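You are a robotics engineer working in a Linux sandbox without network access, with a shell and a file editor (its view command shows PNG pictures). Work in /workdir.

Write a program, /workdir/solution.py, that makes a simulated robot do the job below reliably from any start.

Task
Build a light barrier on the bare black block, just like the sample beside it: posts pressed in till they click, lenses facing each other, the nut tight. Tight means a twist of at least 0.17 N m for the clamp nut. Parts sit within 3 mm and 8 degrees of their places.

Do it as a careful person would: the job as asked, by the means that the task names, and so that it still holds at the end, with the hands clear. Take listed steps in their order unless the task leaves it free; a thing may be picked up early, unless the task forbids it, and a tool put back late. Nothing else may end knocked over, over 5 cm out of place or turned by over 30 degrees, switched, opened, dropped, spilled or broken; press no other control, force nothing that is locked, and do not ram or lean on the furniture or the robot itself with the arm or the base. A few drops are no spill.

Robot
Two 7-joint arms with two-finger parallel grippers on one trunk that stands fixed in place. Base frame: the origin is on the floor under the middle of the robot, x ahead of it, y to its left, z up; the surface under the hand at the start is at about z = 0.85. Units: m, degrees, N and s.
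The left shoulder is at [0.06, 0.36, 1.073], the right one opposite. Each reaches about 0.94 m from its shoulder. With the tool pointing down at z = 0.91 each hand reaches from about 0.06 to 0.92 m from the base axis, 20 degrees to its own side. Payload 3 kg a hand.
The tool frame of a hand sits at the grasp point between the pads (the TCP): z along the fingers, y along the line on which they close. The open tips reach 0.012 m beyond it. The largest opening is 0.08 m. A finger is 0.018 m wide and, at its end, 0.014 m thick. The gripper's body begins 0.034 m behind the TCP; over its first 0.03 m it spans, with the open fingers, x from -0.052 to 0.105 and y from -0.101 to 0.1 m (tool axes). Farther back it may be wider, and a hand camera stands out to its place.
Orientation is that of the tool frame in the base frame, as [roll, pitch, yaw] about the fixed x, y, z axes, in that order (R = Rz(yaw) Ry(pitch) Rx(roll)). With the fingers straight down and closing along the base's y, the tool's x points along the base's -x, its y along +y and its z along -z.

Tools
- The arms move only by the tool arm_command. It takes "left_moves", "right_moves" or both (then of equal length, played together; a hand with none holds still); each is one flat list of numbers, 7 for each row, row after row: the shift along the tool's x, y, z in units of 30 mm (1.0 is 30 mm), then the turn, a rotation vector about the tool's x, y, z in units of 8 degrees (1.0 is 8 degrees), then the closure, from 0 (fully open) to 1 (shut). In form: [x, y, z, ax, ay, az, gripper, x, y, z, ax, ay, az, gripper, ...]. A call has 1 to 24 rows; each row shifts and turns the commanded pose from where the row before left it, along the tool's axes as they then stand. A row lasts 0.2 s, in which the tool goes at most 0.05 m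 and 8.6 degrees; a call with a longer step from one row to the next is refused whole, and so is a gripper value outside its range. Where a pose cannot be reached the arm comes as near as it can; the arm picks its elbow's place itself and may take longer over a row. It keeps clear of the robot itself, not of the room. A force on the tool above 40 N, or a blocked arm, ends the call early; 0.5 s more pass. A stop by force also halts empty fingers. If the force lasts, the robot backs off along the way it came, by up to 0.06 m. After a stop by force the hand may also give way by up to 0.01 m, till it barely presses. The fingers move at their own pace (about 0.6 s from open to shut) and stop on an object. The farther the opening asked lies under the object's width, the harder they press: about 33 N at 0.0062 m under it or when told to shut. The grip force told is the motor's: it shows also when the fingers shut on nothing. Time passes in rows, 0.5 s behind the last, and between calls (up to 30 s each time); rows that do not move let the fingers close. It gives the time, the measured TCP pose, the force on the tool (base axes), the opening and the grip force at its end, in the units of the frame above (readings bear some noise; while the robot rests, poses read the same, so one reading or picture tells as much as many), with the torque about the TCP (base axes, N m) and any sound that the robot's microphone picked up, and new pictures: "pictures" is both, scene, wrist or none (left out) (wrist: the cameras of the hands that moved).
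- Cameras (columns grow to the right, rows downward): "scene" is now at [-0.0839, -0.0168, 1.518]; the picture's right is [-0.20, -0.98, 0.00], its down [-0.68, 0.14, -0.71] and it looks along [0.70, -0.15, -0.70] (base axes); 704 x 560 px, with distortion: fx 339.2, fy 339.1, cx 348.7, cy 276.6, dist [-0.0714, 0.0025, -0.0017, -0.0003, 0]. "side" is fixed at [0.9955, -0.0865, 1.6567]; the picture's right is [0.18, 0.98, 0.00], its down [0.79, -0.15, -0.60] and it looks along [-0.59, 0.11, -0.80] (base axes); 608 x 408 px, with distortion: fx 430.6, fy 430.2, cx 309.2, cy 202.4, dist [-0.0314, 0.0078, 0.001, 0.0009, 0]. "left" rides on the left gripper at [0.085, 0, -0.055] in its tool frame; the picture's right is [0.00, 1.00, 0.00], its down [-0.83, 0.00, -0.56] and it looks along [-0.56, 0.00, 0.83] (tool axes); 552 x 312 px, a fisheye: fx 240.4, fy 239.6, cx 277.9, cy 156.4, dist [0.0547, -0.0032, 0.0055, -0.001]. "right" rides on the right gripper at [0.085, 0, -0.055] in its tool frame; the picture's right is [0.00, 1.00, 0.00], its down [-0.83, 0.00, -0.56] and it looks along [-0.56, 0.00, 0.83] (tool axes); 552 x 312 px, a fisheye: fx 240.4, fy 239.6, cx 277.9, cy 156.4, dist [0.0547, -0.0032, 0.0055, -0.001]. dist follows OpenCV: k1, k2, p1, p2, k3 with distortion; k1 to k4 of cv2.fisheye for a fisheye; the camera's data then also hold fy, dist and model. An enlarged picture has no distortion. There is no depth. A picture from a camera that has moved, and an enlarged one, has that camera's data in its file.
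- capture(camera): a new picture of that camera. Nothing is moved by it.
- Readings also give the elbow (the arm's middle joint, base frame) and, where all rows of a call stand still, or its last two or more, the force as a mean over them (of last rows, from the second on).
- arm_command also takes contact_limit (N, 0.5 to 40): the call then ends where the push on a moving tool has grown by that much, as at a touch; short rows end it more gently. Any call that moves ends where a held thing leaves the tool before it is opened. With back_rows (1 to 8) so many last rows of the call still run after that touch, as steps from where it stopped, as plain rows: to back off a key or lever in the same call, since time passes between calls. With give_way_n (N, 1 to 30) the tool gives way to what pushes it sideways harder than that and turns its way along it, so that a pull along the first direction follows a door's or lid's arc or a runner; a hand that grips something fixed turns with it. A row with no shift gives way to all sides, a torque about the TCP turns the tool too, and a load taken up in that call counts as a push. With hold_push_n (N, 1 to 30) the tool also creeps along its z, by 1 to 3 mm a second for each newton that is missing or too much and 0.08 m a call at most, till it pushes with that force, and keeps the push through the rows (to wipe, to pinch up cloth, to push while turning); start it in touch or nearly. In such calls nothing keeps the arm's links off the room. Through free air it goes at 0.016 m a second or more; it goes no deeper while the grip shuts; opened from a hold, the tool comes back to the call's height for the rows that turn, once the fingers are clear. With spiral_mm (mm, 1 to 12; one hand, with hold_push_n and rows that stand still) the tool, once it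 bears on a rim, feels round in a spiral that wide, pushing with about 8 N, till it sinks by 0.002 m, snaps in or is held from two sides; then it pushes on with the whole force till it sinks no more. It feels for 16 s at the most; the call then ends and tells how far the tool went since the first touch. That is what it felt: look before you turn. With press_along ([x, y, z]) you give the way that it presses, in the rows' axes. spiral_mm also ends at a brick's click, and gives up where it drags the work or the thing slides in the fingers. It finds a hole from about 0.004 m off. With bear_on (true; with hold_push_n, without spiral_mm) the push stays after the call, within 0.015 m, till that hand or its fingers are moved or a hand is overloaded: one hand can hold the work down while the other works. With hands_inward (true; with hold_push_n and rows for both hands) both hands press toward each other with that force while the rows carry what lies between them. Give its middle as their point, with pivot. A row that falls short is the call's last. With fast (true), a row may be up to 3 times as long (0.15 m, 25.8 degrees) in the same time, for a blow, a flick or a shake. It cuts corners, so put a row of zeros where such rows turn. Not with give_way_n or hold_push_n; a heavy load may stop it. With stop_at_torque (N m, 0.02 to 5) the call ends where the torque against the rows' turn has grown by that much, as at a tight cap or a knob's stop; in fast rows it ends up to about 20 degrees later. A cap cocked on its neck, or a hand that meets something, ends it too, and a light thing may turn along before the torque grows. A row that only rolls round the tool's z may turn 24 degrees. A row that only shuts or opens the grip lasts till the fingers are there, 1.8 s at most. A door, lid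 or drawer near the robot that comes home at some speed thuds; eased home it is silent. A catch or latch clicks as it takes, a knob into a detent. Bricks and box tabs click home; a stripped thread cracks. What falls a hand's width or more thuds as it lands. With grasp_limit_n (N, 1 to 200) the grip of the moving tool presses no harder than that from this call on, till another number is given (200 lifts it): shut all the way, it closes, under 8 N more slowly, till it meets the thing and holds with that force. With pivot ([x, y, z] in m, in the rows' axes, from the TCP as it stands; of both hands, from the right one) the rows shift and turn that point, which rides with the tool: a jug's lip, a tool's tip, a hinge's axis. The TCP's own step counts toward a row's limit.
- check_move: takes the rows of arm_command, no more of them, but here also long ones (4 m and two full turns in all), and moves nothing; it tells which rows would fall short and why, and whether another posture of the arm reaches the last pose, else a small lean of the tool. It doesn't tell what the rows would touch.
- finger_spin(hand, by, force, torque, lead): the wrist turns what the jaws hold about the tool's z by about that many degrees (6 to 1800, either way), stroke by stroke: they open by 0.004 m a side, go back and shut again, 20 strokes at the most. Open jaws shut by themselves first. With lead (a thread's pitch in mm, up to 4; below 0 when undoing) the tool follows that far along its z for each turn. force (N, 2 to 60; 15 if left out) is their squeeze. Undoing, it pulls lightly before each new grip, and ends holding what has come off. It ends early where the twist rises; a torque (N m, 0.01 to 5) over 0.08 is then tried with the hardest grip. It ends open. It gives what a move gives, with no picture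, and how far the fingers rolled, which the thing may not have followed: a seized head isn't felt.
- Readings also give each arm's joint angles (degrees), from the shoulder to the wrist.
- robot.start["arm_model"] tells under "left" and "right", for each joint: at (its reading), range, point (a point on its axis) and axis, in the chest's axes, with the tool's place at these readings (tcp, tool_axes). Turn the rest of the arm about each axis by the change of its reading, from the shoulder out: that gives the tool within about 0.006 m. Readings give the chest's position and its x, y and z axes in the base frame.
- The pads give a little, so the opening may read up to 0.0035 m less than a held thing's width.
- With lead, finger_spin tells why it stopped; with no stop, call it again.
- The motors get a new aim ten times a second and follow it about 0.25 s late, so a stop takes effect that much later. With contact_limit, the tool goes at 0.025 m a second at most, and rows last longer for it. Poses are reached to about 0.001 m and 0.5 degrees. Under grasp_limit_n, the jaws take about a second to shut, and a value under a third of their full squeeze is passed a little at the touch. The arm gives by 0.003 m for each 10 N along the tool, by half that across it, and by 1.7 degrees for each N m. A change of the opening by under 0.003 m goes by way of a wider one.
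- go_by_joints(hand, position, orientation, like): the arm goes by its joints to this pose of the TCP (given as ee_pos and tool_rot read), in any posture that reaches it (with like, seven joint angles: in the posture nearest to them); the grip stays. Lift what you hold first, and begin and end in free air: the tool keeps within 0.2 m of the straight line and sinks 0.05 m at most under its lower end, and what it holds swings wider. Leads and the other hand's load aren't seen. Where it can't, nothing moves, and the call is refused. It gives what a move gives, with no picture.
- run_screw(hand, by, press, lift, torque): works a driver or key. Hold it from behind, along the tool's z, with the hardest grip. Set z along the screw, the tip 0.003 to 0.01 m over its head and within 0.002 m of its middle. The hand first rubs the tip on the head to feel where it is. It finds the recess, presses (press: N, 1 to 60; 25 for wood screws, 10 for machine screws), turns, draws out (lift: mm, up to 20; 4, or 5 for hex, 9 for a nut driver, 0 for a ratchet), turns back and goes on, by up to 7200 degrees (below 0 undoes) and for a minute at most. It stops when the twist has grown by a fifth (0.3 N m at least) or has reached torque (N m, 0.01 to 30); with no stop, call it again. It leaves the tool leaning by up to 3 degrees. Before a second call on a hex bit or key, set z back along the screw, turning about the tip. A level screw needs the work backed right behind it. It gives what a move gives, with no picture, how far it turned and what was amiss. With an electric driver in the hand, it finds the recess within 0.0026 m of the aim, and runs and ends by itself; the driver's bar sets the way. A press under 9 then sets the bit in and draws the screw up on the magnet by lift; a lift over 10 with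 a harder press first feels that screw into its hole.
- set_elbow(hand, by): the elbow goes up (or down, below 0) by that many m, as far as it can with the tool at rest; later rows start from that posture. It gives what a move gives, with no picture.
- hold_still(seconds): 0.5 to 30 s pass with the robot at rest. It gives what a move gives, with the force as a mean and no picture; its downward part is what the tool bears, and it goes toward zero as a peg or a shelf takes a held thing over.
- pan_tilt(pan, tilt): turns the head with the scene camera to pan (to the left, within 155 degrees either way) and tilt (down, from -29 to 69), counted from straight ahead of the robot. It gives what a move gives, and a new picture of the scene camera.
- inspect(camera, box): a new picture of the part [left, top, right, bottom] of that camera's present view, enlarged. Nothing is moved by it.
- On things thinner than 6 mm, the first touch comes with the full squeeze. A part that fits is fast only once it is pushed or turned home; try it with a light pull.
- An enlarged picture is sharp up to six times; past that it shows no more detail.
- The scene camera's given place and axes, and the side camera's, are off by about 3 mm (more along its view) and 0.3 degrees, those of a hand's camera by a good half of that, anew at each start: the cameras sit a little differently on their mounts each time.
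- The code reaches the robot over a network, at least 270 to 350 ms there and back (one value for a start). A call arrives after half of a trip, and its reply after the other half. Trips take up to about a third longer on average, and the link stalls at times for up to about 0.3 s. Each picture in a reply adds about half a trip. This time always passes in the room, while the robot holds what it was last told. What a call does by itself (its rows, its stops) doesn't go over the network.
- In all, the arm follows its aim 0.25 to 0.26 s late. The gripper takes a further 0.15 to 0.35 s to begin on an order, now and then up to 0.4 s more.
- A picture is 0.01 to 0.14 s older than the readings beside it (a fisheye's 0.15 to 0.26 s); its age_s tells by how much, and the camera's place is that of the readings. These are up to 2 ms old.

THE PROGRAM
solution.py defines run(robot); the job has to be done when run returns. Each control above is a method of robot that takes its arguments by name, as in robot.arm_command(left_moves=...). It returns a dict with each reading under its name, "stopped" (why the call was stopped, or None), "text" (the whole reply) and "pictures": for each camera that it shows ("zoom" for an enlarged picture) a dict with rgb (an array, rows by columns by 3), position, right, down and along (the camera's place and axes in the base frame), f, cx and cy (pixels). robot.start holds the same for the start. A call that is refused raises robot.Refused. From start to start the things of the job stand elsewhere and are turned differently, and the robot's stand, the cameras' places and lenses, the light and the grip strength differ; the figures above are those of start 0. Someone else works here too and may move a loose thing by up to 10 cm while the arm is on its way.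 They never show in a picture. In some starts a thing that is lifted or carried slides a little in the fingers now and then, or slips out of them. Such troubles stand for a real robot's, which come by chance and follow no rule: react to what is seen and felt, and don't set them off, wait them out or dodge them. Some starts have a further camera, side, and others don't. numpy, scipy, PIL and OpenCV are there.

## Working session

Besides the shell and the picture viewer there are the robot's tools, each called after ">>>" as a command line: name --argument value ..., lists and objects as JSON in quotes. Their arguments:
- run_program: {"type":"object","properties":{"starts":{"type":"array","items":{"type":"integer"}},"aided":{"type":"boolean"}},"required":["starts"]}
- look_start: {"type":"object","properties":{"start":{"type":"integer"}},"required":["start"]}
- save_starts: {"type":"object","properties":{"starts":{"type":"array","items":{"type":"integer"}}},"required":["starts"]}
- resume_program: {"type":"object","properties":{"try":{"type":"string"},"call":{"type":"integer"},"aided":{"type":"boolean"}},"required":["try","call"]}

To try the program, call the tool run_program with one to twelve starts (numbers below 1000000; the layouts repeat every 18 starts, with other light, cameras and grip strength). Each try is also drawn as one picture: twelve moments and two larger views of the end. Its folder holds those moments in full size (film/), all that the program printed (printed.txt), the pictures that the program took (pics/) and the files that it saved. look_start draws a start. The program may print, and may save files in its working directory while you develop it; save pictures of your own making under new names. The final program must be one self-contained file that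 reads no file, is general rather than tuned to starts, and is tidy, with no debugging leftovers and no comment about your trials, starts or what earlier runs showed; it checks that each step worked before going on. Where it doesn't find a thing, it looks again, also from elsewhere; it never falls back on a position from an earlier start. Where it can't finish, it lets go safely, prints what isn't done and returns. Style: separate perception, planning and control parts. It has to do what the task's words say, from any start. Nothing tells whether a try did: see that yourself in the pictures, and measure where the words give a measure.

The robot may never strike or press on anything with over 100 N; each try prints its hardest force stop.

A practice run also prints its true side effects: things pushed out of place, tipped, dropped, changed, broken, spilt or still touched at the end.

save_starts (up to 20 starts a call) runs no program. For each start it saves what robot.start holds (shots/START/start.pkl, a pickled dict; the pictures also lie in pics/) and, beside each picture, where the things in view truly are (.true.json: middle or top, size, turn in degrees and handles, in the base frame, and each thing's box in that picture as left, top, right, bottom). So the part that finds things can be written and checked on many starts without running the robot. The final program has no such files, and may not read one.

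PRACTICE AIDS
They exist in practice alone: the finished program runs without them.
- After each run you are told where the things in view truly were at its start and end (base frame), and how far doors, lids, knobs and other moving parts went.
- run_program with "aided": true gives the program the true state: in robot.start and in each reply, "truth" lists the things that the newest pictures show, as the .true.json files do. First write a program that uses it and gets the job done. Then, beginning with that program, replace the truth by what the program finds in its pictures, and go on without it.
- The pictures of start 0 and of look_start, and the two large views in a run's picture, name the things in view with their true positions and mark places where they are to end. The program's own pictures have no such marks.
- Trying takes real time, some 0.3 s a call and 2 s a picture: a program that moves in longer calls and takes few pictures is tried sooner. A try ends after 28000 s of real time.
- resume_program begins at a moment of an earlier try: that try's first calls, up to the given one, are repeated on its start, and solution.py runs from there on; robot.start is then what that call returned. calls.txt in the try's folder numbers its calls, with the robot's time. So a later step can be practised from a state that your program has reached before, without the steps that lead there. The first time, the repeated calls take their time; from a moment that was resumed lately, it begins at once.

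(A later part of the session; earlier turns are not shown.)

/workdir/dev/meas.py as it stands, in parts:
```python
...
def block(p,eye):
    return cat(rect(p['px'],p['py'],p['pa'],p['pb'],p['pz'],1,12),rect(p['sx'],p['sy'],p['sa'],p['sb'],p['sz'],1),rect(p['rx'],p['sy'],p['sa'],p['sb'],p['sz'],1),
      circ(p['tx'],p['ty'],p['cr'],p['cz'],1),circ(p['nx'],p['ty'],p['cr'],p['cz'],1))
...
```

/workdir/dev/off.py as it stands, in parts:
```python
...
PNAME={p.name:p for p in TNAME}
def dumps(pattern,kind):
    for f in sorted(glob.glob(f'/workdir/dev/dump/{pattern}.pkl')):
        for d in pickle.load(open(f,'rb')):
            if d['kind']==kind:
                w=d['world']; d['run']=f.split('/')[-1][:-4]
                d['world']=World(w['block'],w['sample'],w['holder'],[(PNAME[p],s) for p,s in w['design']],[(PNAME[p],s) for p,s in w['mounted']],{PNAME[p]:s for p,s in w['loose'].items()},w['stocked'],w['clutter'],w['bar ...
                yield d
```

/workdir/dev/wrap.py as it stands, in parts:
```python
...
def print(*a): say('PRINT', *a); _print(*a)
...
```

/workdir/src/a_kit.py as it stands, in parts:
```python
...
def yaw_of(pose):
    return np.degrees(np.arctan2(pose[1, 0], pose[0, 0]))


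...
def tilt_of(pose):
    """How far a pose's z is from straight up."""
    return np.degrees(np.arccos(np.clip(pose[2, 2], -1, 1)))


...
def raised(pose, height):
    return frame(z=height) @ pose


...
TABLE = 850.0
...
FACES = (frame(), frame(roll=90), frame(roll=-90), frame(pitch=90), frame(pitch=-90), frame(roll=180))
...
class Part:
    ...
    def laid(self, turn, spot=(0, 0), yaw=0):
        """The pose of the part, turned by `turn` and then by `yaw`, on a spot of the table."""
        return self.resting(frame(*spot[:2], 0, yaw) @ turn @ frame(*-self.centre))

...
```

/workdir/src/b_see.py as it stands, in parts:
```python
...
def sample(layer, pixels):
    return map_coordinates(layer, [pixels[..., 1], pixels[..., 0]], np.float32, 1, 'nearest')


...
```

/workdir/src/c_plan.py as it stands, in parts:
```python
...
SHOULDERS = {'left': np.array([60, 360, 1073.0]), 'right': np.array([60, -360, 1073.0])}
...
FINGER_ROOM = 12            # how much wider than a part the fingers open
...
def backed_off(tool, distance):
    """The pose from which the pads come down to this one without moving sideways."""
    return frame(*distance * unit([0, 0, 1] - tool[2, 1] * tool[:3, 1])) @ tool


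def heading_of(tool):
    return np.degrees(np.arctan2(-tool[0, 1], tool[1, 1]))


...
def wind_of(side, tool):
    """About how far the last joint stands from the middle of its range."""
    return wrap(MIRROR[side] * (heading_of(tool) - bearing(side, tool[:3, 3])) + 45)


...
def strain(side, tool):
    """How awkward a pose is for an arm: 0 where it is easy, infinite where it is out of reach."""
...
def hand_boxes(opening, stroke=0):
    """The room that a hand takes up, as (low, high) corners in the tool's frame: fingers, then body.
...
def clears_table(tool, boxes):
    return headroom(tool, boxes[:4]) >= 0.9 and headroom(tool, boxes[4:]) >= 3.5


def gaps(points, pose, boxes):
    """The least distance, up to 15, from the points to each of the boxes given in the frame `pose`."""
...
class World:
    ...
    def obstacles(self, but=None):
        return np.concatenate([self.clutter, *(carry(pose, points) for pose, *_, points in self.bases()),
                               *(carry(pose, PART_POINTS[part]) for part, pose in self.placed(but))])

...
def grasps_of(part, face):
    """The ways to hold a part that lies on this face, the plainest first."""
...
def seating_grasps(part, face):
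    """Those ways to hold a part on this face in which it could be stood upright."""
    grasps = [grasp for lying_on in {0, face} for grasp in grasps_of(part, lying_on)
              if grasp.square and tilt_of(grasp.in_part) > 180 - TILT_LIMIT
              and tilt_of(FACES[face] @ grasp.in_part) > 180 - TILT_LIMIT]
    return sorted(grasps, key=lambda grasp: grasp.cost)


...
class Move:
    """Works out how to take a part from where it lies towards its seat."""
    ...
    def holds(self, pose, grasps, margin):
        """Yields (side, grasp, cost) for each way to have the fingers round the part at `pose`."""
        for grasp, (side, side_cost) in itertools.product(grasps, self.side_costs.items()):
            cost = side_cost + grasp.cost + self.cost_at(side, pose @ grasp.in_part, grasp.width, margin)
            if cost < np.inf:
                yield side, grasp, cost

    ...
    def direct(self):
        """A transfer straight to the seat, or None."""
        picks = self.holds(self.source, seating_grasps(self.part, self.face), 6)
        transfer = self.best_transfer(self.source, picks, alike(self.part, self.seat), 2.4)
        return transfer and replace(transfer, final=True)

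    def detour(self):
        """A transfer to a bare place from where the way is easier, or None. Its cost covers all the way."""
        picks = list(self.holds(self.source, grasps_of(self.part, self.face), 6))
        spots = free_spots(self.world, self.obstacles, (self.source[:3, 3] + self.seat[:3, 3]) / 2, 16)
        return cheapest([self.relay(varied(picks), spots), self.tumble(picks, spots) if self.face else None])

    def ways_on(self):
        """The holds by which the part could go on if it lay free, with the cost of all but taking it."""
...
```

```bash
cd /workdir && sed -n 1,330p src/e_job.py
```

```text
# ======================================================================================
# The job
# ======================================================================================

ATTEMPTS = 10
TORQUES = 3 * [0.28] + 2 * [0.25] + 5 * [0.22]    # N m: well above what is asked, and less if the pads slip


class Scout:
    """Moves the cameras about, and keeps the world up to date with what they see."""

    def __init__(self, robot, hands):
        self.robot, self.hands = robot, hands
        self.world = World()
        self.scene = Camera(robot, 'scene')
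        self.fixed_cameras = [self.scene] + [Camera(robot, name) for name in robot.start['pictures'] if name == 'side']
        self.calibrated = []
        self.busy = None

    def park(self):
        for hand in self.hands.values():
            if apart(hand.aim, parking_pose(hand.side)) > 10:
                hand.travel(parking_pose(hand.side), self.world.obstacles())
        self.busy = None

    def call(self, side):
        """Returns a hand, with its arm in an easy posture and the other arm out of the way."""
        hand = self.hands[side]
        if side != self.busy or hand.cramped:
            self.park()
            hand.unfold()
            self.busy = side
        return hand

    def side_costs(self):
        """What it costs to use each hand: changing hands takes time."""
        return {side: int(side != self.busy) for side in self.calibrated or self.hands}

    def hand_for(self, point):
        costs = self.side_costs()
        return self.call(min(costs, key=lambda side: costs[side] + max(norm(point - SHOULDERS[side]) - 700, 0) / 30))

    def look(self, hand, point, radius, but=None):
        """A picture from where the hand is. The part at the pose `but` does not count as being in the way."""
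        picture = hand.look(point, radius)
        picture.hidden = picture.cover(hand.bodies() + self.world.opaque_parts(but), 3)
        return picture

    def look_from(self, hand, tool, point, radius, but=None):
        hand.travel(tool, self.world.obstacles())
        if hand.opening < OPEN and not hand.load:
            hand.release(OPEN)
        return self.look(hand, point, radius, but)

    def view(self, hand, point, heading, height, radius):
        """A picture of a point from above, looking as nearly along `heading` as the arm can."""
        return self.look_from(hand, plan_look(hand.side, point, heading, height, self.world.obstacles()), point, radius)

    def fresh_view(self, point, earlier, height, radius, but=None):
        """A picture of a point from another side than the `earlier` ones."""
        hand = self.hand_for(point)
        tool = plan_fresh_look(hand.side, hand.aim, point, height, self.world.obstacles(), earlier[-3:])
        return self.look_from(hand, tool, point, radius, but)

    def sight(self, picture, part, near, reach, ruled_out=NOWHERE):
        world = self.world
        return find_part(picture, part, near, reach, (world.block, world.sample), world.rivals(part), ruled_out)

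    # ---- The whole table ----

    def clear_view(self):
        self.park()
        self.scene.full_view = self.robot.pan_tilt(pan=0, tilt=49)['pictures']['scene']

    def overviews(self):
        """Pictures of the table, each from a new place or of a new piece of it."""
        self.clear_view()
        for camera in self.fixed_cameras:
            for area in [WORK_AREA] + quarters(WORK_AREA):
                yield camera.overview(area)
        pictures = []
        for area in 3 * quarters(WORK_AREA if self.world.block is None else around(self.world.block[:3, 3], 260)):
            of_this_area = pictures[len(pictures) % 4::4]
            pictures.append(self.fresh_view(np.append(np.mean(area, 1), TABLE), of_this_area, 220, 220))
            yield pictures[-1]

    def find_base(self, name, search, taken):
        """The pose at which the overviews show a base best, away from the controller and the `taken` poses."""
        avoid = [*self.world.controller(), *(pose[:3, 3] for pose in taken)]
        finds = []
        for picture in self.overviews():
            finds.append(search(picture, WORK_AREA, avoid))
            pose, score = max(finds, key=lambda find: find[1])
            if score > 0.5 and len(finds) > len(quarters(WORK_AREA)):
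                return pose
        raise Trouble(f'the {name} is nowhere to be seen')

    def survey(self, parts, ruled_out=NOWHERE):
        """Looks over the table till these coloured parts are all found."""
        world = self.world
        ruled_out = np.concatenate([ruled_out, world.controller()])
        for picture in self.overviews():
            for part in parts:
                if part not in world.loose:
                    sighting = self.sight(picture, part, world.block[:3, 3], KIT_REACH, ruled_out)
                    world.loose.update({part: sighting.pose} if sighting else {})
            missing = [part.name for part in parts if part not in world.loose]
            if not missing:
                return
        raise Trouble(f'the {missing[0]} is nowhere to be seen')

    def get_bearings(self):
        """Finds the controller, the sample and the block, and calibrates the cameras on the block."""
        world = self.world
        overview = next(self.overviews())
        world.clutter = find_controller(overview)
        world.sample = self.find_base('sample', search_sample, [])
        false_leads = []
        for _ in range(3):
            world.block = self.find_base('block', search_block, [world.sample, *false_leads])
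            from_afar = fit_block([overview], world.block).pose
            self.calibrated = [side for side in ('right', 'left') if self.calibrate(self.call(side))]
            if self.calibrated:
                if apart(from_afar, world.block) < 25:
                    self.scene.shift += (world.block - from_afar)[:3, 3]
                return
            false_leads.append(from_afar)
        raise Trouble('the block does not show clearly')

    def take_stock(self):
        """Finds the rest of the kit, the cables and the bare table."""
        world = self.world
        world.holder = self.find_base('post holder', search_holder, [world.sample, world.block])
        self.survey(COLOURED_PARTS)
        overview = next(self.overviews())
        known = world.opaque_parts() + [carry(pose, corners_of(body)) for pose, body, *_ in world.bases()]
        world.clutter = np.concatenate([find_controller(overview), find_cables(overview, known)])
        world.bare_table = find_bare_table(overview, [carry(pose, part.hull) for part, pose in world.loose.items()])

    # ---- The block, the sample and the holder ----

    def block_views(self, hand, reach):
        """Yields (picture, fit) for views from several sides in which the block shows clearly."""
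        world = self.world
        for wind, height in ((-85, 95), (5, 75), (95, 115), (45, 100), (-45, 120), (-125, 85)):
            middle = carry(world.block, (0, 0, 35))
            try:
                picture = self.view(hand, middle, heading_at(hand.side, middle, wind), height + reach - 40, reach + 50)
            except NoView:
                continue
            fit = locate_block(picture, around(middle, reach), [world.sample[:3, 3]], world.mounted)
            if fit.share > 0.4 and fit.matched > 35:
                world.block = fit.pose
                yield picture, fit

    def calibrate(self, hand):
        """Finds how the hand's camera sits, from three views of the block. Returns whether that worked."""
        views = list(itertools.islice(self.block_views(hand, 40), 3))
        if len(views) < 3:
            return False
        pictures = [picture for picture, _ in views]
        mount = fit_camera_mount(pictures, [fit.pose for _, fit in views])
        if mount.share < 0.4:
            return False
        hand.camera.correction = hand.camera.correction @ mount.pose
        for picture in pictures:
            picture.camera = picture.camera @ mount.pose
        self.world.block = fit_block(pictures, self.world.block).pose
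        return True

    def examine_block(self, hand):
        """Measures the block from where the hand is, or searches for it if it is not where it was."""
        world = self.world
        middle = carry(world.block, (0, 0, 35))
        sight = (hand.pose @ CAMERA_MOUNT)[:3, 3] - middle
        if sight[2] < 0.45 * norm(sight):   # too flat a view to go by
            return
        fit = fit_block([self.look(hand, middle, 80)], world.block, (3, 2, 1.2, 0.7))
        if fit.share < 0.35:
            if next(self.block_views(hand, 120), None) is None:
                raise Trouble('the block is not where it was')
        elif fit.matched >= 25:
            world.block = fit.pose

    def examine_sample(self):
        """Reads from the sample what is to be built."""
        world = self.world
        middle = carry(world.sample, (0, 0, 70))
        for turn in (90, 40, 140, 0, 180):
            picture = self.view(self.hand_for(middle), middle, yaw_of(world.sample) + turn, 90, 100)
            picture.hidden[:] = 0
            reading = read_sample(picture, search_sample(picture, around(middle, 30))[0])
            if reading:
                world.sample, world.design = reading
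                return
        raise Trouble('the sample does not show clearly')

    def examine_holder(self):
        """Measures the holder. If it is not where it should be, it is searched for."""
        world = self.world
        expected, false_leads = world.holder, []
        while not self.measure_holder(expected):
            if len(false_leads) == 3:
                world.holder = expected
                raise Trouble('the post holder does not show clearly')
            world.holder = self.find_base('post holder', search_holder, [world.sample, world.block, *false_leads])
            false_leads.append(world.holder)

    def measure_holder(self, expected):
        """Looks at the holder from up to three sides. Returns whether it has shown clearly."""
        world = self.world
        middle, pictures = carry(world.holder, (0, 0, 10)), []
        with contextlib.suppress(NoView):
            for _ in range(3):
                pictures.append(self.fresh_view(middle, pictures, 110, 80))
                rough, score = search_holder(pictures[-1], around(middle, 30))
                fit = fit_holder(pictures[-1], nearest(expected, (rough, rough @ frame(yaw=180))))
                if score > 0.45 and fit.share > 0.35:
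                    world.holder = fit.pose
                    return True
        return False

    # ---- The loose parts ----

    def sources_of(self, part):
        """The exact poses at which such a part can be had."""
        world = self.world
        if part is not POST:
            return [self.examine_part(part)]
        if POST in world.loose:
            return [self.examine_post()]
        self.examine_holder()
        return [world.holder @ seat for seat in world.stocked]

    def examine_part(self, part):
        """The exact pose of a coloured part. If it is not where it should be, it is searched for."""
        world = self.world
        ruled_out = NOWHERE
        for _ in range(4):
            if part not in world.loose:
                self.survey([part], ruled_out)
            if self.measure_part(part):
                return world.loose[part]
            ruled_out = np.vstack([ruled_out, part.middle(world.loose.pop(part))])
        raise Trouble(f'the {part.name} does not show clearly')

    def measure_part(self, part):
        """Looks at a coloured part from several sides. Returns whether it has become clear how it lies."""
        world = self.world
        pictures, sightings, misses = [], [], 0
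        while len(pictures) < 8 and misses < 2:
            middle = part.middle(world.loose[part])
            height, radius = (75, 60) if sightings else (115, 100)
            pictures.append(self.fresh_view(middle, pictures, height, radius, world.loose[part]))
            sighting = self.sight(pictures[-1], part, middle, radius)
            misses = 0 if sighting else misses + 1
            if sighting:
                sightings = sightings[-2:] + [sighting]
                fit = locate_part(sightings, part) if len(sightings) > 1 else None
                agreed = fit is not None and fit.share > 0.8 - 0.045 * len(pictures)
                pose = orient_part([seen.picture for seen in sightings], part, fit.pose) if agreed else None
                world.loose[part] = pose if pose is not None else fit.pose if agreed else sighting.pose
                self.note_neighbours(pictures[-1], part, middle)
                if pose is not None:
                    return True
        return False

    def note_neighbours(self, picture, part, near):
        """Brings the poses of the other coloured parts in a picture up to date."""
        world = self.world
        picture = copy.copy(picture)
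        picture.hidden = np.zeros_like(picture.hidden)
        for other in [other for other in world.loose if other not in (part, POST)]:
            sighting = self.sight(picture, other, near, 130)
            fit = sighting and fit_part([picture], other, sighting.pose)
            if fit and fit.share > (0.45 if apart(fit.pose, world.loose[other]) > 10 else 0.7):
                world.loose[other] = fit.pose

    def examine_post(self):
        """Finds a post that is out of the holder, first where it should be and then round about."""
        world = self.world
        for place in search_places(world, np.append(POST.middle(world.loose[POST])[:2], TABLE + 25)):
            with contextlib.suppress(NoView):
                pose, score = self.seek_post(place, 110, 100, 100)
                for _ in range(3):
                    if score < POST_MAY_SHOW:
                        break
                    place = POST.middle(pose)
                    pose, score = self.seek_post(place, 85, 60, 20)
                    if norm(POST.middle(pose) - place) < 15:
                        if score > POST_SHOWS:
                            world.loose[POST] = POST.settled(pose)
                            return world.loose[POST]
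                        break
        raise Hopeless('a post is nowhere to be seen')

    def seek_post(self, near, height, radius, reach):
        """The best pose for a post in views of a place from all round, and how clearly it shows."""
        world = self.world
        pictures = []
        for _ in range(4):
            pictures.append(self.fresh_view(near, pictures, height, radius))
            self.note_neighbours(pictures[-1], POST, near)
        for picture in pictures:
            hide_other_lines(picture, near, world.solids(but=world.loose[POST]),
                             [(world.block, BLOCK), (world.holder, HOLDER)])
        return locate_post(pictures, near, reach)

    def recheck(self, hand, part, source):
        """The pose of a part that the hand is about to take, if it has not been moved."""
        world = self.world
        if part not in world.loose:
            fit = fit_holder(self.look(hand, carry(world.holder, (0, 0, 10)), 60), world.holder)
            if fit.share < 0.25 or fit.share > 0.6 and apart(fit.pose, world.holder) > 4:
                raise Trouble('the post holder is not where it was')
            if fit.share > 0.6:
                source, world.holder = fit.pose @ inv(world.holder) @ source, fit.pose
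        elif part is not POST:
            fit = fit_part([hand.look(part.middle(source), 45)], part, source)
            if fit.share < 0.35 or apart(fit.pose, source) > 4:
                raise Trouble(f'the {part.name} is not where it was')
            source = world.loose[part] = fit.pose
        return source

    def examine_load(self, hand):
        """Notes it if a coloured part has slid or swung in the fingers."""
        part, held = hand.load
        if part is not POST:
```

```bash
cd /workdir && sed -n 330,610p src/e_job.py; cat src/d_control.py
```

```text
        if part is not POST:
            believed = hand.pose @ held
            picture = hand.look(part.middle(believed), 0.5 * norm(np.ptp(part.hull, axis=0)) + 12)
            fit = fit_held(picture, part, hand.pose, believed)
            if fit.share > 0.5 and (norm(part.middle(fit.pose) - part.middle(believed)) > 1.1
                                    or twist(fit.pose, believed) > 2):
                hand.load = part, inv(hand.pose) @ fit.pose

    def height_above(self, hand, part, seat):
        """How far above a seat on the block a coloured part stands, or infinite if it does not show there."""
        pose = self.world.block @ seat
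        picture = self.look(hand, part.middle(pose), 45, pose)
        fit = fit_part([picture], part, pose, SCREWING)
        return fit.values[2] if fit.share > 0.4 else np.inf


class Builder:
    """Takes the parts to the block, one after the other."""

    def __init__(self, robot):
        self.hands = {side: Hand(robot, side) for side in SHOULDERS}
        self.scout = Scout(robot, self.hands)
        self.world = self.scout.world
        self.setbacks = (Trouble, robot.Refused)
        self.tight = False

    def build(self):
        scout = self.scout
        for step in (scout.get_bearings, scout.examine_sample, scout.take_stock, scout.examine_holder):
            self.persist(step)
        for part, seat in self.world.design:
            self.persist(self.mount, part, seat)
            if part is NUT:
                self.persist(self.run_nut_down)
        self.persist(self.tighten_nut)

    def persist(self, step, *arguments):
        for attempts_left in reversed(range(ATTEMPTS)):
            try:
                self.free_hands()
                return step(*arguments)
            except self.setbacks as trouble:
                if not attempts_left:
                    raise
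                print(f'Trying again: {trouble}.')

    def free_hands(self):
        """Lays down what a hand still holds, and notes where a part has fallen."""
        for hand in self.hands.values():
            if hand.load:
                spot = plan_put_down(hand.side, hand.aim, hand.load, hand.width, self.world)
                self.set_down(hand, hand.load[0].resting(hand.pose @ hand.load[1]) if spot is None else spot)
            if hand.lost:
                part, pose = hand.lost
                self.world.loose[part], hand.lost = part.resting(pose), None
            if hand.opening == 0:
                hand.release()

    def finish(self):
        """Lets go of everything, takes the hands away and returns what is not done."""
        for step in (self.free_hands, self.free_hands, *[self.scout.clear_view] * 2):
            with contextlib.suppress(*self.setbacks):
                step()
        missing = [part.name for part, seat in self.world.design
                   if not any(seat is done for _, done in self.world.mounted)]
        return [f'the {name} is not in its place' for name in missing] + ['the nut is not tight'] * (not self.tight)

    # ---- Taking a part to its seat ----

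    def mount(self, part, seat):
        world, scout = self.world, self.scout
        rest = raised(seat, THREAD_LENGTH * (part is NUT))
        for _ in range(8):
            sources = scout.sources_of(part)
            if part is not POST and sits_in(part, inv(world.block) @ sources[0], rest, 1.5):
                break
            transfer = plan_step(part, sources, world.block @ rest, world, scout.side_costs())
            hand = scout.call(transfer.side)
            if transfer.dragged:
                self.drag(hand, part, transfer)
                continue
            self.pick(hand, part, transfer)
            if not transfer.final:
                self.lift(hand)
                self.set_down(hand, transfer.target)
                continue
            self.insert(hand, part, transfer)
            if part in HEADS:   # it is looked at anew, from the sides that show its lens
                continue
            if part is POST or abs(scout.height_above(hand, part, inv(world.block) @ transfer.target)) < 2.5:
                break
        else:
            raise Trouble(f'the {part.name} cannot be held in a way that suits its seat')
        world.loose.pop(part, None)
        world.mounted.append((part, seat))

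    def pick(self, hand, part, transfer):
        world, grasp, source = self.world, transfer.grasp, transfer.source
        tool, place = source @ grasp.in_part, transfer.target @ grasp.in_part
        world.mishaps.append(tool)      # till the part is in the fingers
        hand.opening = min(grasp.width + FINGER_ROOM, OPEN)
        tips = headroom(tool, hand_boxes(hand.opening)[:4])
        hand.travel(backed_off(tool, carry(source, part.hull)[:, 2].max() - TABLE + 15 - tips), world.obstacles())
        if not hand.can_reach([tool, raised(tool, 50), raised(place, 50), place]):
            world.mishaps.append(place)
            self.scout.park()
            raise Trouble(f'the {hand.side} arm cannot take the {part.name} that way')
        source = self.scout.recheck(hand, part, source)
        if not hand.feel_to(backed_off(source @ grasp.in_part, max(6 - tips, 2))):
            raise Trouble(f'the fingers met something on their way to the {part.name}')
        source = self.scout.recheck(hand, part, source)
        hand.settle(source @ grasp.in_part, 0.5)
        hand.shut()
        least = grasp.width if grasp.square else np.ptp(part.corners, axis=0).min()
        if not least - 3 < hand.width < grasp.width + 2:
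            raise Trouble(f'the fingers did not close on the {part.name}')
        x, _, z = carry(inv(hand.pose), (source @ grasp.in_part)[:3, 3])
        hand.load = part, frame(x, 0, z) @ inv(grasp.in_part)
        world.take(part, source)
        world.mishaps.pop()

    def drag(self, hand, part, transfer):
        """Draws a part along under the shut fingertips."""
        tool = transfer.source @ transfer.grasp.in_part
        self.world.mishaps.append(tool)
        hand.opening = 0
        hand.travel(backed_off(tool, 25), self.world.obstacles())
        if not hand.feel_to(backed_off(tool, 3)):
            raise Trouble(f'the fingers met something on their way to the {part.name}')
        hand.settle(backed_off(tool, 3), 0.8)
        hand.press(4)
        hand.press(4, shift=(transfer.target - transfer.source)[:3, 3])
        self.world.loose[part] = transfer.target
        hand.withdraw()

    def lift(self, hand):
        """Lifts the part in the hand clear. If it is caught, it stays where it is."""
        part, held = hand.load
        clear = raised(hand.aim, 25)
        if not (hand.feel_to(clear) or hand.feel_to(clear)):    # a first stop may only be a push that ends
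            self.world.loose[part] = hand.pose @ held
            hand.release()
            raise Trouble(f'the {part.name} is caught')

    def set_down(self, hand, spot):
        part, held = hand.load
        hand.travel(raised(spot, 15) @ inv(held), self.world.obstacles())
        self.scout.examine_load(hand)
        if awkwardness(hand.side, spot @ inv(hand.load[1]), hand.width, self.world.obstacles(), 0) < np.inf:
            held = hand.load[1]
        hand.feel_to(raised(spot, -2) @ inv(held))
        self.world.loose[part] = part.resting(spot)
        hand.release()
        hand.withdraw()

    def insert(self, hand, part, transfer):
        """Presses the part in the hand into its seat and lets go."""
        world = self.world
        seat, source = inv(world.block) @ transfer.target, inv(world.block) @ transfer.source
        planned = transfer.target @ transfer.grasp.in_part
        engaged = sits_in(part, source, seat, ENTRY[part] - 1)
        hand.snapped = False
        for spiral in (2, 2, 4, 6):
            if not engaged:
                self.lift(hand)
                self.approach(hand, part, seat, planned)
            if self.press_home(hand, part, seat, spiral):
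                hand.release()
                if part is not POST:
                    world.loose[part] = world.block @ seat
                hand.withdraw()
                return
            if hand.hindered:
                break
            engaged = False
        world.mishaps.append(planned)
        self.lift(hand)
        raise Trouble(f'the {part.name} does not go into its seat')

    def approach(self, hand, part, seat, planned):
        """Brings the part in the hand to just above the place where it begins to engage."""
        world = self.world

        def above(height):
            return raised(world.block @ seat, height) @ inv(hand.load[1])

        hand.travel(above(ENTRY[part] + 18), world.obstacles())
        self.scout.examine_block(hand)
        self.scout.examine_load(hand)
        if ((apart(above(0), planned) > 6 or twist(above(0), planned) > 4)
                and awkwardness(hand.side, above(0), hand.width - 2, world.obstacles(), 0) == np.inf):
            raise Trouble(f'the {part.name} has to be taken hold of anew')
        if apart(hand.aim, above(ENTRY[part] + 18)) > 10:
            hand.travel(above(ENTRY[part] + 18), world.obstacles())
        height = ENTRY[part] + 2.5
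        if not hand.feel_to(above(height)):
            height += hand.pose[2, 3] - above(height)[2, 3] + 2.5
        self.scout.examine_load(hand)
        hand.settle(above(height), 0.4)

    def press_home(self, hand, part, seat, spiral):
        """Presses the part in the hand down. Returns whether it is home; a post tells that by its click."""
        def height():
            return (inv(self.world.block @ seat) @ hand.pose @ hand.load[1])[2, 3]

        if not (part is POST and hand.snapped):
            hand.press(6, spiral)
        if part is POST:
            if not hand.snapped and not hand.hindered and height() < ENTRY[POST]:
                hand.press(20)
            return hand.snapped
        self.scout.examine_load(hand)
        return abs(height()) < 2

    # ---- Turning the nut ----

    def reach_nut(self, stroke):
        """Brings open fingers round the nut. Returns the hand and the pose at which its strokes begin."""
        world = self.world
        side, start = plan_nut_grip(stroke, world, self.scout.side_costs())
        hand = self.scout.call(side)
        hand.opening = NUT_WIDTH + 10
        hand.travel(raised(start, 35), world.obstacles())
        before = world.block
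        self.scout.examine_block(hand)
        start = frame(*((world.block - before) @ NUT_SEAT)[:3, 3]) @ start
        if apart(hand.aim, raised(start, 35)) > 5 or not hand.feel_to(start):
            raise Trouble('the fingers did not get round the nut')
        return hand, start

    @staticmethod
    def grip_nut(hand, start, force):
        """Turns back to the beginning of a stroke and takes hold of the nut."""
        turned = (heading_of(start) - heading_of(hand.aim) + 30) % 360 - 30
        if turned > 1:
            hand.roll(-turned, 24)
        hand.settle(start, 0.5)
        hand.shut(force)
        if abs(hand.width - NUT_WIDTH) > 3:
            raise Trouble('the fingers did not close on the nut')

    def run_nut_down(self):
        """Spins the nut down its thread with a light grip, till it meets the strap."""
        hand, start = self.reach_nut(240)
        for stroke in range(14):
            self.grip_nut(hand, start, 8)
            met = hand.twist_against(0.08, 240, 20)
            hand.release(10)
            if (met or stroke > 8) and abs(self.scout.height_above(hand, NUT, NUT_SEAT)) < 1:
                hand.withdraw()
                return
        raise Trouble('the nut does not go down')

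    def tighten_nut(self):
        """Turns the nut with the hardest grip, till two grips have met the torque."""
        hand, start = self.reach_nut(36)
        met = 0
        for torque in TORQUES:
            self.grip_nut(hand, start, 200)
            met += hand.twist_against(torque, 36, 1.5)
            hand.release(10)
            if met == 2:
                self.tight = True
                hand.withdraw()
                return
        raise Trouble('the nut does not get tight')


def run(robot):
    builder = Builder(robot)
    try:
        builder.build()
    except Exception as trouble:    # whatever it is, the hands have to let go
        print(f'Giving up: {trouble}.')
    undone = builder.finish()
    print(f'Not done: {"; ".join(undone)}.' if undone else 'The light barrier is built.')


# ======================================================================================
# Control
# ======================================================================================

class Hand:
    """One arm with its gripper and its camera."""

    def __init__(self, robot, side):
        self.robot, self.side = robot, side
        self.camera = Camera(robot, side)
        self.snapped = False        # whether a snap has been heard
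        self.read(robot.start)
        self.aim = self.pose        # the commanded pose, from which the rows count
        self.opening = OPEN         # the commanded opening
        self.load = None            # the part in the fingers and its pose in the tool's frame
        self.lost = None            # a part that has slipped out and the pose from which it fell
        self.camera.shift = (self.pose @ CAMERA_MOUNT - Camera.given_pose(self.camera.full_view))[:3, 3]

    def read(self, reply):
        self.pose = frame(*1000 * np.array(reply[f'{self.side}_ee_pos']), *reply[f'{self.side}_tool_rot'][::-1])
        self.width = 1000 * reply[f'{self.side}_grip_width']
        self.cramped = abs(reply[f'{self.side}_joint angles'][2]) > 75
        self.stop = reply.get('stopped') or ''
        self.hindered = any(words in reply.get('text', '') for words in ('leant on', 'was blocked', 'out of reach'))
        self.snapped |= any(sound in str(reply.get('heard')) for sound in ('snap', 'click'))

    def rows(self, poses):
        """The argument of a call that takes the tool through these poses."""
        rows = []
        for before, pose in zip([self.aim, *poses], poses):
            step = inv(before) @ pose
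            turn = Rotation.from_matrix(step[:3, :3]).as_rotvec(degrees=True)
            rows += [*step[:3, 3] / 30, *turn / 8, 1 - self.opening / OPEN]
        return {f'{self.side}_moves': [round(float(value), 5) for value in rows]}

    def can_reach(self, corners):
        """Whether the arm can go through these poses, as the robot judges it."""
        poses = [self.aim]
        for corner in corners:
            poses += between(self.side, poses[-1], corner, 120, 35)
        return 'fall short' not in self.robot.check_move(**self.rows(poses[1:25]))['text']

    def follow(self, poses, **options):
        """Plays a row for each pose. Returns whether they all ran without a stop."""
        for first in range(0, len(poses), 24):
            start, stretch = self.pose, poses[first:first + 24]
            reply = self.robot.arm_command(**self.rows(stretch), **options)
            self.read(reply)
            halted = self.stop or apart(stretch[-1], self.pose) > 8 or twist(stretch[-1], self.pose) > 4
            self.aim = self.pose if halted or 'hold_push_n' in options else stretch[-1]
            fell_here = 'left the tool' in self.stop
            if self.load and (fell_here or self.width < 4):
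                part, held = self.load
                self.load, self.lost = None, (part, (self.pose if fell_here else start) @ held)
                raise Trouble(f'the {part.name} slipped out of the fingers')
            if halted:
                return False
        return True

    def travel(self, goal, obstacles):
        """Goes to a pose over and clear of the obstacles."""
        if apart(self.aim, goal) < 1 and twist(self.aim, goal) < 1:
            return
        corners = plan_route(self.side, self.aim, goal, obstacles, max(self.width, self.opening), self.load)
        if not self.follow(through(self.side, corners, 25 if self.load else 40, 8)[1:-1]):
            raise Trouble(f'the {self.side} hand did not get to where it should')

    def unfold(self):
        """Goes by the joints, high over the table, into the posture from which the work begins."""
        goal = ready_pose(self.side)
        with contextlib.suppress(self.robot.Refused):   # then the work begins from where the hand is
            self.read(self.robot.go_by_joints(
                hand=self.side, position=(goal[:3, 3] / 1000).tolist(),
                orientation=Rotation.from_matrix(goal[:3, :3]).as_euler('xyz', degrees=True).tolist(),
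                like=[float(angle) for angle in easy_posture(self.side, goal)]))
            self.aim = self.pose if self.stop else goal

    def feel_to(self, goal):
        """Goes straight to a pose, feeling its way. Returns whether it got there without a touch."""
        return self.follow(between(self.side, self.aim, goal, 5), contact_limit=8)

    def settle(self, goal, tolerance):
        """Works off the error that friction leaves in the joints."""
        for _ in range(5):
            miss = goal[:3, 3] - self.pose[:3, 3]
            askew = twist(goal, self.pose) > 0.6
            if norm(miss * [1, 1, 0.5]) < tolerance and not askew:
                return
            aim = frame(*miss) @ self.aim
            if askew:
                aim[:3, :3] = goal[:3, :3] @ self.pose[:3, :3].T @ aim[:3, :3]
            self.follow(between(self.side, self.aim, aim, 5))

    def shut(self, force=200):
        self.opening = 0
        self.follow([self.aim], grasp_limit_n=force)

    def release(self, room=FINGER_ROOM):
        self.opening, self.load = min(self.width + room, OPEN), None
        self.follow([self.aim])

    def withdraw(self):
        """Draws the open fingers off a part."""
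        self.follow(between(self.side, self.aim, backed_off(self.aim, 35), 15))

    def press(self, force, spiral=None, shift=None):
        """Presses straight down, on request feeling round for a hole or moving sideways."""
        options = {'spiral_mm': spiral} if spiral else {}
        poses = [self.aim] * 5 if shift is None else between(self.side, self.aim, frame(*shift) @ self.aim, 3.5)
        self.follow(poses, hold_push_n=force, press_along=[float(-up) for up in self.aim[2, :3]], **options)

    def roll(self, angle, step, **options):
        """Turns clockwise about the fingers."""
        angles = np.linspace(0, angle, int(np.ceil(abs(angle) / step)) + 1)[1:]
        self.follow([self.aim @ frame(yaw=angle) for angle in angles], **options)

    def twist_against(self, torque, angle, step):
        """Turns clockwise by up to `angle`. Returns whether it met the torque."""
        self.roll(angle, step, stop_at_torque=torque)
        return 'torque' in self.stop

    def look(self, point, radius):
        return self.camera.close_up(carry(inv(self.pose @ CAMERA_MOUNT), point), radius)

    def bodies(self):
        """The corners of what hides things from the hand's camera: the fingers and their load."""
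        bodies = [carry(self.pose, corners_of(box)) for box in hand_boxes(self.width)[:4]]
        if self.load and self.load[0] is not POST:
            bodies.append(carry(self.pose @ self.load[1], corners_of(self.load[0].box)))
        return bodies
```

```bash
cd /workdir && cat dev/replay.py dev/off.py dev/sub.py; grep -n "plan_step\|examine_part" runs/030_start114/log.txt | head; ls runs/030_start132 runs/030_start132/film
```

```text
"""replay.py RUN_startS [upto]: runs the run's own solution.py on its record; dumps worlds and post views to dump/RUN.pkl"""
import sys,pickle,os,copy,numpy as np
from rec import load,fill
run=sys.argv[1]; upto=int(sys.argv[2]) if len(sys.argv)>2 else 10**6
L=load(run); G={'__name__':'sol'}
import types; m=types.ModuleType('sol'); sys.modules['sol']=m; G=m.__dict__
exec(open(f'/workdir/runs/{run}/solution.py').read(),G); G['REPLAY']=True
class End(BaseException): pass
class Fake:
    class Refused(Exception): pass
    def __init__(s): s.start=fill(L[0][2]); s.i=0
    def __getattr__(s,name):
        def g(**kw):
            s.i+=1
            if s.i>=len(L) or s.i>upto: raise End
            if L[s.i][0]!=name: print('diverged at',s.i); raise End
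            return fill(copy.deepcopy(L[s.i][2]))
        return g
F=Fake(); D=[]
def wd(w): return dict(block=w.block,sample=w.sample,holder=w.holder,design=[(p.name,s) for p,s in w.design],mounted=[(p.name,s) for p,s in w.mounted],loose={p.name:s for p,s in w.loose.items()},stocked=list(w.stocked),clutter=w.clutter,bare_table=w.bare_table)
S=[None]
_i=G['Scout'].__init__
def init(s,*a): _i(s,*a); S[0]=s
G['Scout'].__init__=init
_lp=G['locate_post']
def lp(pictures,near,reach,*a,**k):
    r=_lp(pictures,near,reach,*a,**k)
    idx=[i for i in range(F.i+1) if L[i][0]=='inspect'][-len(pictures):]
    D.append(dict(kind='post',call=F.i,idx=idx,near=near,reach=reach,pose=r[0],score=r[1],world=wd(S[0].world),cams=[p.camera for p in pictures],
        hidden=[np.packbits(p.hidden>0) for p in pictures],white=np.median(S[0].hands[L[idx[-1]][1]['camera']].camera.whites,0))); return r
G['locate_post']=lp
_ps=G['plan_step']
def ps(part,sources,seat,world,sc):
    D.append(dict(kind='plan',call=F.i,part=part.name,sources=sources,seat=seat,world=wd(world),side_costs=sc)); return _ps(part,sources,seat,world,sc)
G['plan_step']=ps
try: G['run'](F)
except End: pass
os.makedirs('dump',exist_ok=True); pickle.dump(D,open(f'dump/{run}.pkl','wb')); print(run,len(D),'to',F.i)
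import sys,time,glob,re,pickle; sys.path.insert(0,'/workdir/dev')
from rec import load,fill
exec(''.join(open(f'/workdir/src/{n}.py').read() for n in __import__('os').environ.get('SRC','a_kit b_see c_plan d_control e_job').split()))
np.set_printoptions(precision=2,suppress=True,linewidth=200)
TNAME = {AMPLIFIER: 'fibre amplifier', STRAP: 'clamp strap', NUT: 'clamp nut', SENDER: 'sender head', RECEIVER: 'receiver head', POST: 'acrylic post'}
def tool_at(L,i,side):
    while f'{side}_ee_pos' not in L[i][2]: i-=1
    r=L[i][2]; return frame(*1000*np.array(r[f'{side}_ee_pos']),*r[f'{side}_tool_rot'][::-1]), 1000*r[f'{side}_grip_width']
def shift_of(L,side):
    return (tool_at(L,0,side)[0]@CAMERA_MOUNT-Camera.given_pose(L[0][2]['pictures'][side]))[:3,3]
def pic(L,i,corr=np.eye(4),white=None):
    side=L[i][1]['camera']; d=fill(L[i][2])['pictures']['zoom']
    sh=shift_of(L,side) if side in SHOULDERS else np.zeros(3)
    return Picture(d,frame(*sh)@Camera.given_pose(d)@corr,table_colour(d['rgb']) if white is None else white)
def truth(L,i,name):
    return [t for t in L[i][2].get('truth') or [] if t['name']==name and 'centre' in t]
def tpose(t): return frame(t['centre'][0]*1e3,t['centre'][1]*1e3,850,t['yaw'])
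if 'SHOULDERS' not in globals(): SHOULDERS={'left':0,'right':0}; CAMERA_MOUNT=frame(85, 0, -55, yaw=90, roll=-34.235)
PNAME={p.name:p for p in TNAME}
def dumps(pattern,kind):
    for f in sorted(glob.glob(f'/workdir/dev/dump/{pattern}.pkl')):
        for d in pickle.load(open(f,'rb')):
            if d['kind']==kind:
                w=d['world']; d['run']=f.split('/')[-1][:-4]
                d['world']=World(w['block'],w['sample'],w['holder'],[(PNAME[p],s) for p,s in w['design']],[(PNAME[p],s) for p,s in w['mounted']],{PNAME[p]:s for p,s in w['loose'].items()},w['stocked'],w['clutter'],w['bare_table'])
                yield d
def sub(f,a,b,n=1):
    f='/workdir/src/'+f if '/' not in f else f
    s=open(f).read(); assert s.count(a)>=1,(f,a); assert n==0 or s.count(a)==n,(f,a,s.count(a)); open(f,'w').write(s.replace(a,b))
def cut(f,a,b,new):
    """replace from the start of a up to the start of b"""
    f='/workdir/src/'+f if '/' not in f else f
    s=open(f).read(); assert s.count(a)==1,(f,a,s.count(a)); i=s.index(a); j=s.index(b,i+1); open(f,'w').write(s[:i]+new+s[j:])
37: 117.6 #51 examine_part yellow face 0 tilt 0 err [ 0.5 -0.8  0. ] 0.7
38: 117.6 #51 plan_step amplifier right cost 23.6 lean 8 tilt 8 at [-4.5  4.  16.1] RELAY
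47: 160.9 #73 examine_part yellow face 0 tilt 0 err [ 0.4 -0.1  0. ] -0.3
48: 160.9 #73 plan_step amplifier right cost 13.5 lean -35 tilt 35 at [15.  0. 23.] 
66: 216.9 #98 examine_part green face 0 tilt 0 err [ 0.7 -0.5  0.5] -0.3
67: 216.9 #98 plan_step clamp strap right cost 4.8 lean 0 tilt 0 at [ 4.   0.  13.5] 
85: 255.5 #124 examine_part brass face 0 tilt 0 err [1.  0.2 0.5] -5.3
86: 255.5 #124 plan_step clamp nut right cost 6.8 lean 15 tilt 15 at [-0.   0.  21.9] 
120: 421.0 #208 plan_step post right cost 3.1 lean 0 tilt 0 at [ 0.  0. 44.] 
133: 452.6 #225 plan_step post right cost 2.2 lean 0 tilt 0 at [ 0.  0. 36.] 
runs/030_start132:
calls.txt
film
film.png
log.txt
pics
printed.txt
rec.pkl
solution.py

runs/030_start132/film:
00_0s.png
01_29s.png
02_71s.png
03_144s.png
04_202s.png
05_284s.png
06_385s.png
07_514s.png
08_633s.png
09_738s.png
10_851s.png
11_878s.png
```

```bash
cd /workdir/dev && (timeout 500 python3 replay.py 030_start132 56 & timeout 500 python3 replay.py 030_start114 60; wait); ls ../runs/030_start132/pics | head -70 | tail -30
```

```text
030_start114 1 to 61
030_start132 1 to 57
029_zoom.json
029_zoom.png
035_zoom.json
035_zoom.png
037_zoom.json
037_zoom.png
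040_zoom.json
040_zoom.png
043_zoom.json
043_zoom.png
045_scene.json
045_scene.png
046_zoom.json
046_zoom.png
047_zoom.json
047_zoom.png
048_zoom.json
048_zoom.png
049_zoom.json
049_zoom.png
051_zoom.json
051_zoom.png
052_scene.json
052_scene.png
053_zoom.json
053_zoom.png
054_scene.json
054_scene.png
055_zoom.json
055_zoom.png
```

View /workdir/runs/030_start132/film/03_144s.png

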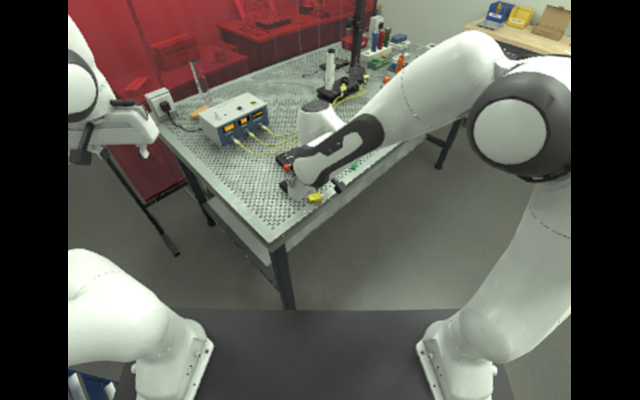

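```bash
cd /workdir/dev && cat > t_132.py <<'EOF'
from off import *
import matplotlib; matplotlib.use('Agg')
EOF
python3 -c "import matplotlib" 2>&1; cat > t_132.py <<'EOF'
from off import *
for d in dumps('030_start1[13][24]','plan'):
    w=d['world']; part=PNAME[d['part']]
    print(d['run'],part.name,[ (s[:3,3],yaw_of(s)) for s in d['sources']], d['seat'][:3,3], yaw_of(d['seat']), d['side_costs'], len(w.bare_table), len(w.clutter))
    im=np.full((900,900,3),255,np.uint8)
    def P(p): return (int(450-(p[1]-0)*1.5),int(850-(p[0]-380)*1.5))
    for p in w.bare_table: cv2.circle(im,P(p),2,(0,200,0),-1)
    for p in w.obstacles(): cv2.circle(im,P(p),1,(0,0,0) if p[2]<900 else (0,0,255),-1)
    cv2.imwrite(f'/tmp/{d["run"]}.png',im)
    m=Move(part,d['sources'][0],d['seat'],w,d['side_costs'])
    t=time.time(); r=m.direct(); print('direct',r and r.cost,time.time()-t)
    picks=list(m.holds(m.source,grasps_of(part,m.face),6)); print(len(picks),sorted(round(p[2],1) for p in picks)[:10],time.time()-t)
    print('ways_on',[round(x[2],1) for x in m.ways_on()])
    r=m.detour(); print('detour',r and (r.cost,r.target[:3,3]),time.time()-t)
EOF
timeout 500 python3 t_132.py
```

```text
Traceback (most recent call last):
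  File "<string>", line 1, in <module>
    import matplotlib
ModuleNotFoundError: No module named 'matplotlib'
030_start114 amplifier [(array([483.89,   2.39, 850.  ]), np.float64(110.6566468269189))] [650.95  81.02 878.  ] -54.52099302982463 {'right': 0, 'left': 1} 1169 3085
direct None 2.222153902053833
372 [np.float64(10.1), np.float64(10.1), np.float64(10.2), np.float64(10.2), np.float64(10.3), np.float64(10.3), np.float64(10.3), np.float64(10.4), np.float64(10.5), np.float64(10.5)] 6.855733394622803
ways_on [np.float64(12.4), np.float64(14.0)]
detour (np.float64(23.554230145405967), array([426., 118., 850.])) 15.603808403015137
030_start132 amplifier [(array([482.64,   2.75, 850.  ]), np.float64(110.87915124470818))] [650.21  81.23 878.  ] -54.31570468070085 {'right': 0, 'left': 1} 1186 3068
direct None 1.1153781414031982
383 [np.float64(10.1), np.float64(10.1), np.float64(10.1), np.float64(10.2), np.float64(10.2), np.float64(10.2), np.float64(10.3), np.float64(10.3), np.float64(10.4), np.float64(10.5)] 4.388156890869141
ways_on []
detour None 11.290657997131348
```

View /tmp/030_start132.png

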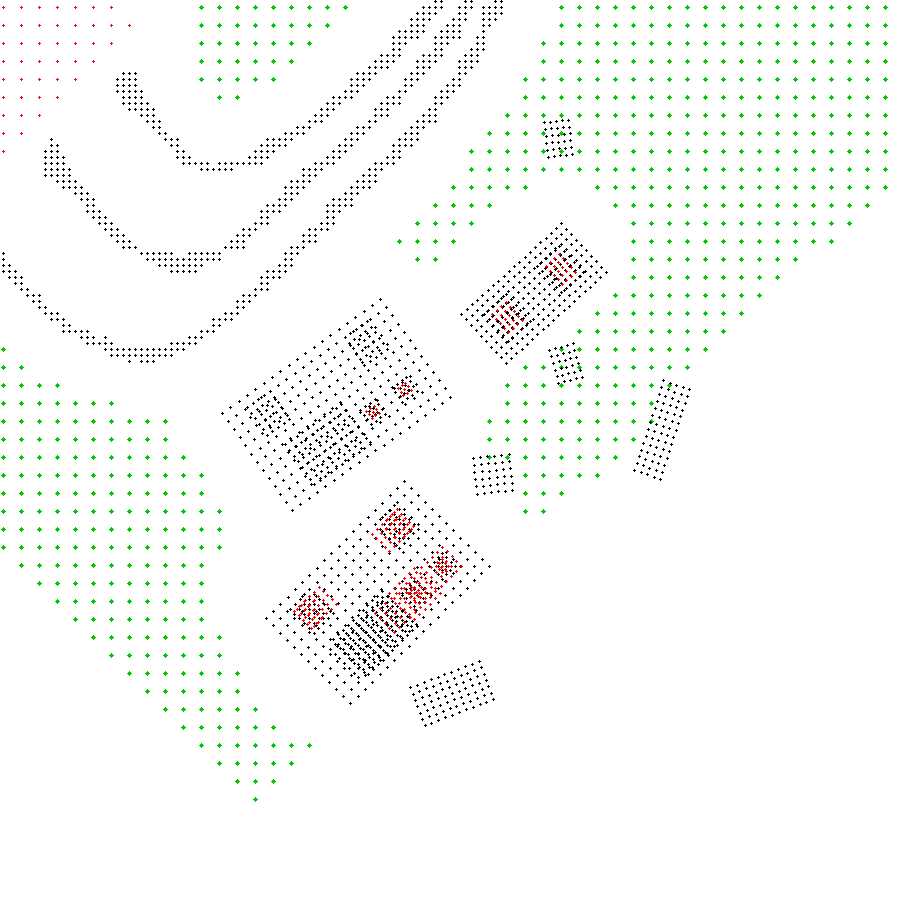

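```bash
cd /workdir/dev && cat > t_132b.py <<'EOF'
from off import *
for d in dumps('030_start1[13][24]','plan'):
    w=d['world']; part=PNAME[d['part']]
    m=Move(part,d['sources'][0],d['seat'],w,d['side_costs'])
    print(d['run'], 'block',w.block[:3,3],yaw_of(w.block),'sample',w.sample[:3,3],yaw_of(w.sample))
    lying=part.laid(FACES[0])
    G=seating_grasps(part,0)
    H=list(m.holds(m.seat,G,2.4))
    print(len(G),len(H))
    for side,g,c in sorted(H,key=lambda h:h[2])[:12]:
        tool=m.seat@g.in_part
        print(' ',side,round(c,1),g.in_part[:3,3],round(g.width,1),'lean',round(180-tilt_of(tool)),'head',round(heading_of(tool)),'wind',round(wind_of(side,tool)),clears_table(lying@g.in_part,hand_boxes(g.width)))
    # why
    import collections
    cnt=collections.Counter()
    for g in G:
      for side in SHOULDERS:
        tool=m.seat@g.in_part; boxes=hand_boxes(g.width,FINGER_ROOM)
        st=max(strain(side, tool), strain(side, raised(tool, max(TABLE + 125 - tool[2, 3], 0))))
        room=np.min([gaps(m.obstacles,backed_off(tool,h),boxes) for h in (0,15,30,50)],0)
        key=(side,round(heading_of(tool)),round(g.width),'strain' if st==np.inf else 'finger' if room[:4].min()<1.2 else 'body%d'%np.argmin(room[4:]) if room[4:].min()<3.5 else 'ok')
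        cnt[key]+=1
    for k in sorted(cnt): print('   ',k,cnt[k])
EOF
timeout 500 python3 t_132b.py
```

```text
030_start114 block [677.21  75.18 850.  ] -54.52099302982463 sample [551.87  48.3  850.  ] -45.20007086365836
910 2
  right 12.4 [15.    0.   22.99] 27.0 lean 35 head -55 wind 135 True
  left 14.0 [15.    0.   22.99] 27.0 lean 35 head -55 wind 16 True
    ('left', -55, 27, 'body0') 149
    ('left', -55, 27, 'finger') 275
    ('left', -55, 27, 'ok') 1
    ('left', -55, 27, 'strain') 30
    ('left', 125, 27, 'strain') 455
    ('right', -55, 27, 'body0') 157
    ('right', -55, 27, 'body2') 5
    ('right', -55, 27, 'finger') 292
    ('right', -55, 27, 'ok') 1
    ('right', 125, 27, 'body0') 155
    ('right', 125, 27, 'body3') 8
    ('right', 125, 27, 'finger') 292
030_start132 block [676.5   75.48 850.  ] -54.31570468070085 sample [551.58  48.16 850.  ] -45.15596401759978
910 0
    ('left', -54, 27, 'body0') 150
    ('left', -54, 27, 'finger') 275
    ('left', -54, 27, 'strain') 30
    ('left', 126, 27, 'strain') 455
    ('right', -54, 27, 'body0') 158
    ('right', -54, 27, 'body2') 5
    ('right', -54, 27, 'finger') 292
    ('right', 126, 27, 'body0') 155
    ('right', 126, 27, 'body3') 8
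    ('right', 126, 27, 'finger') 292
```

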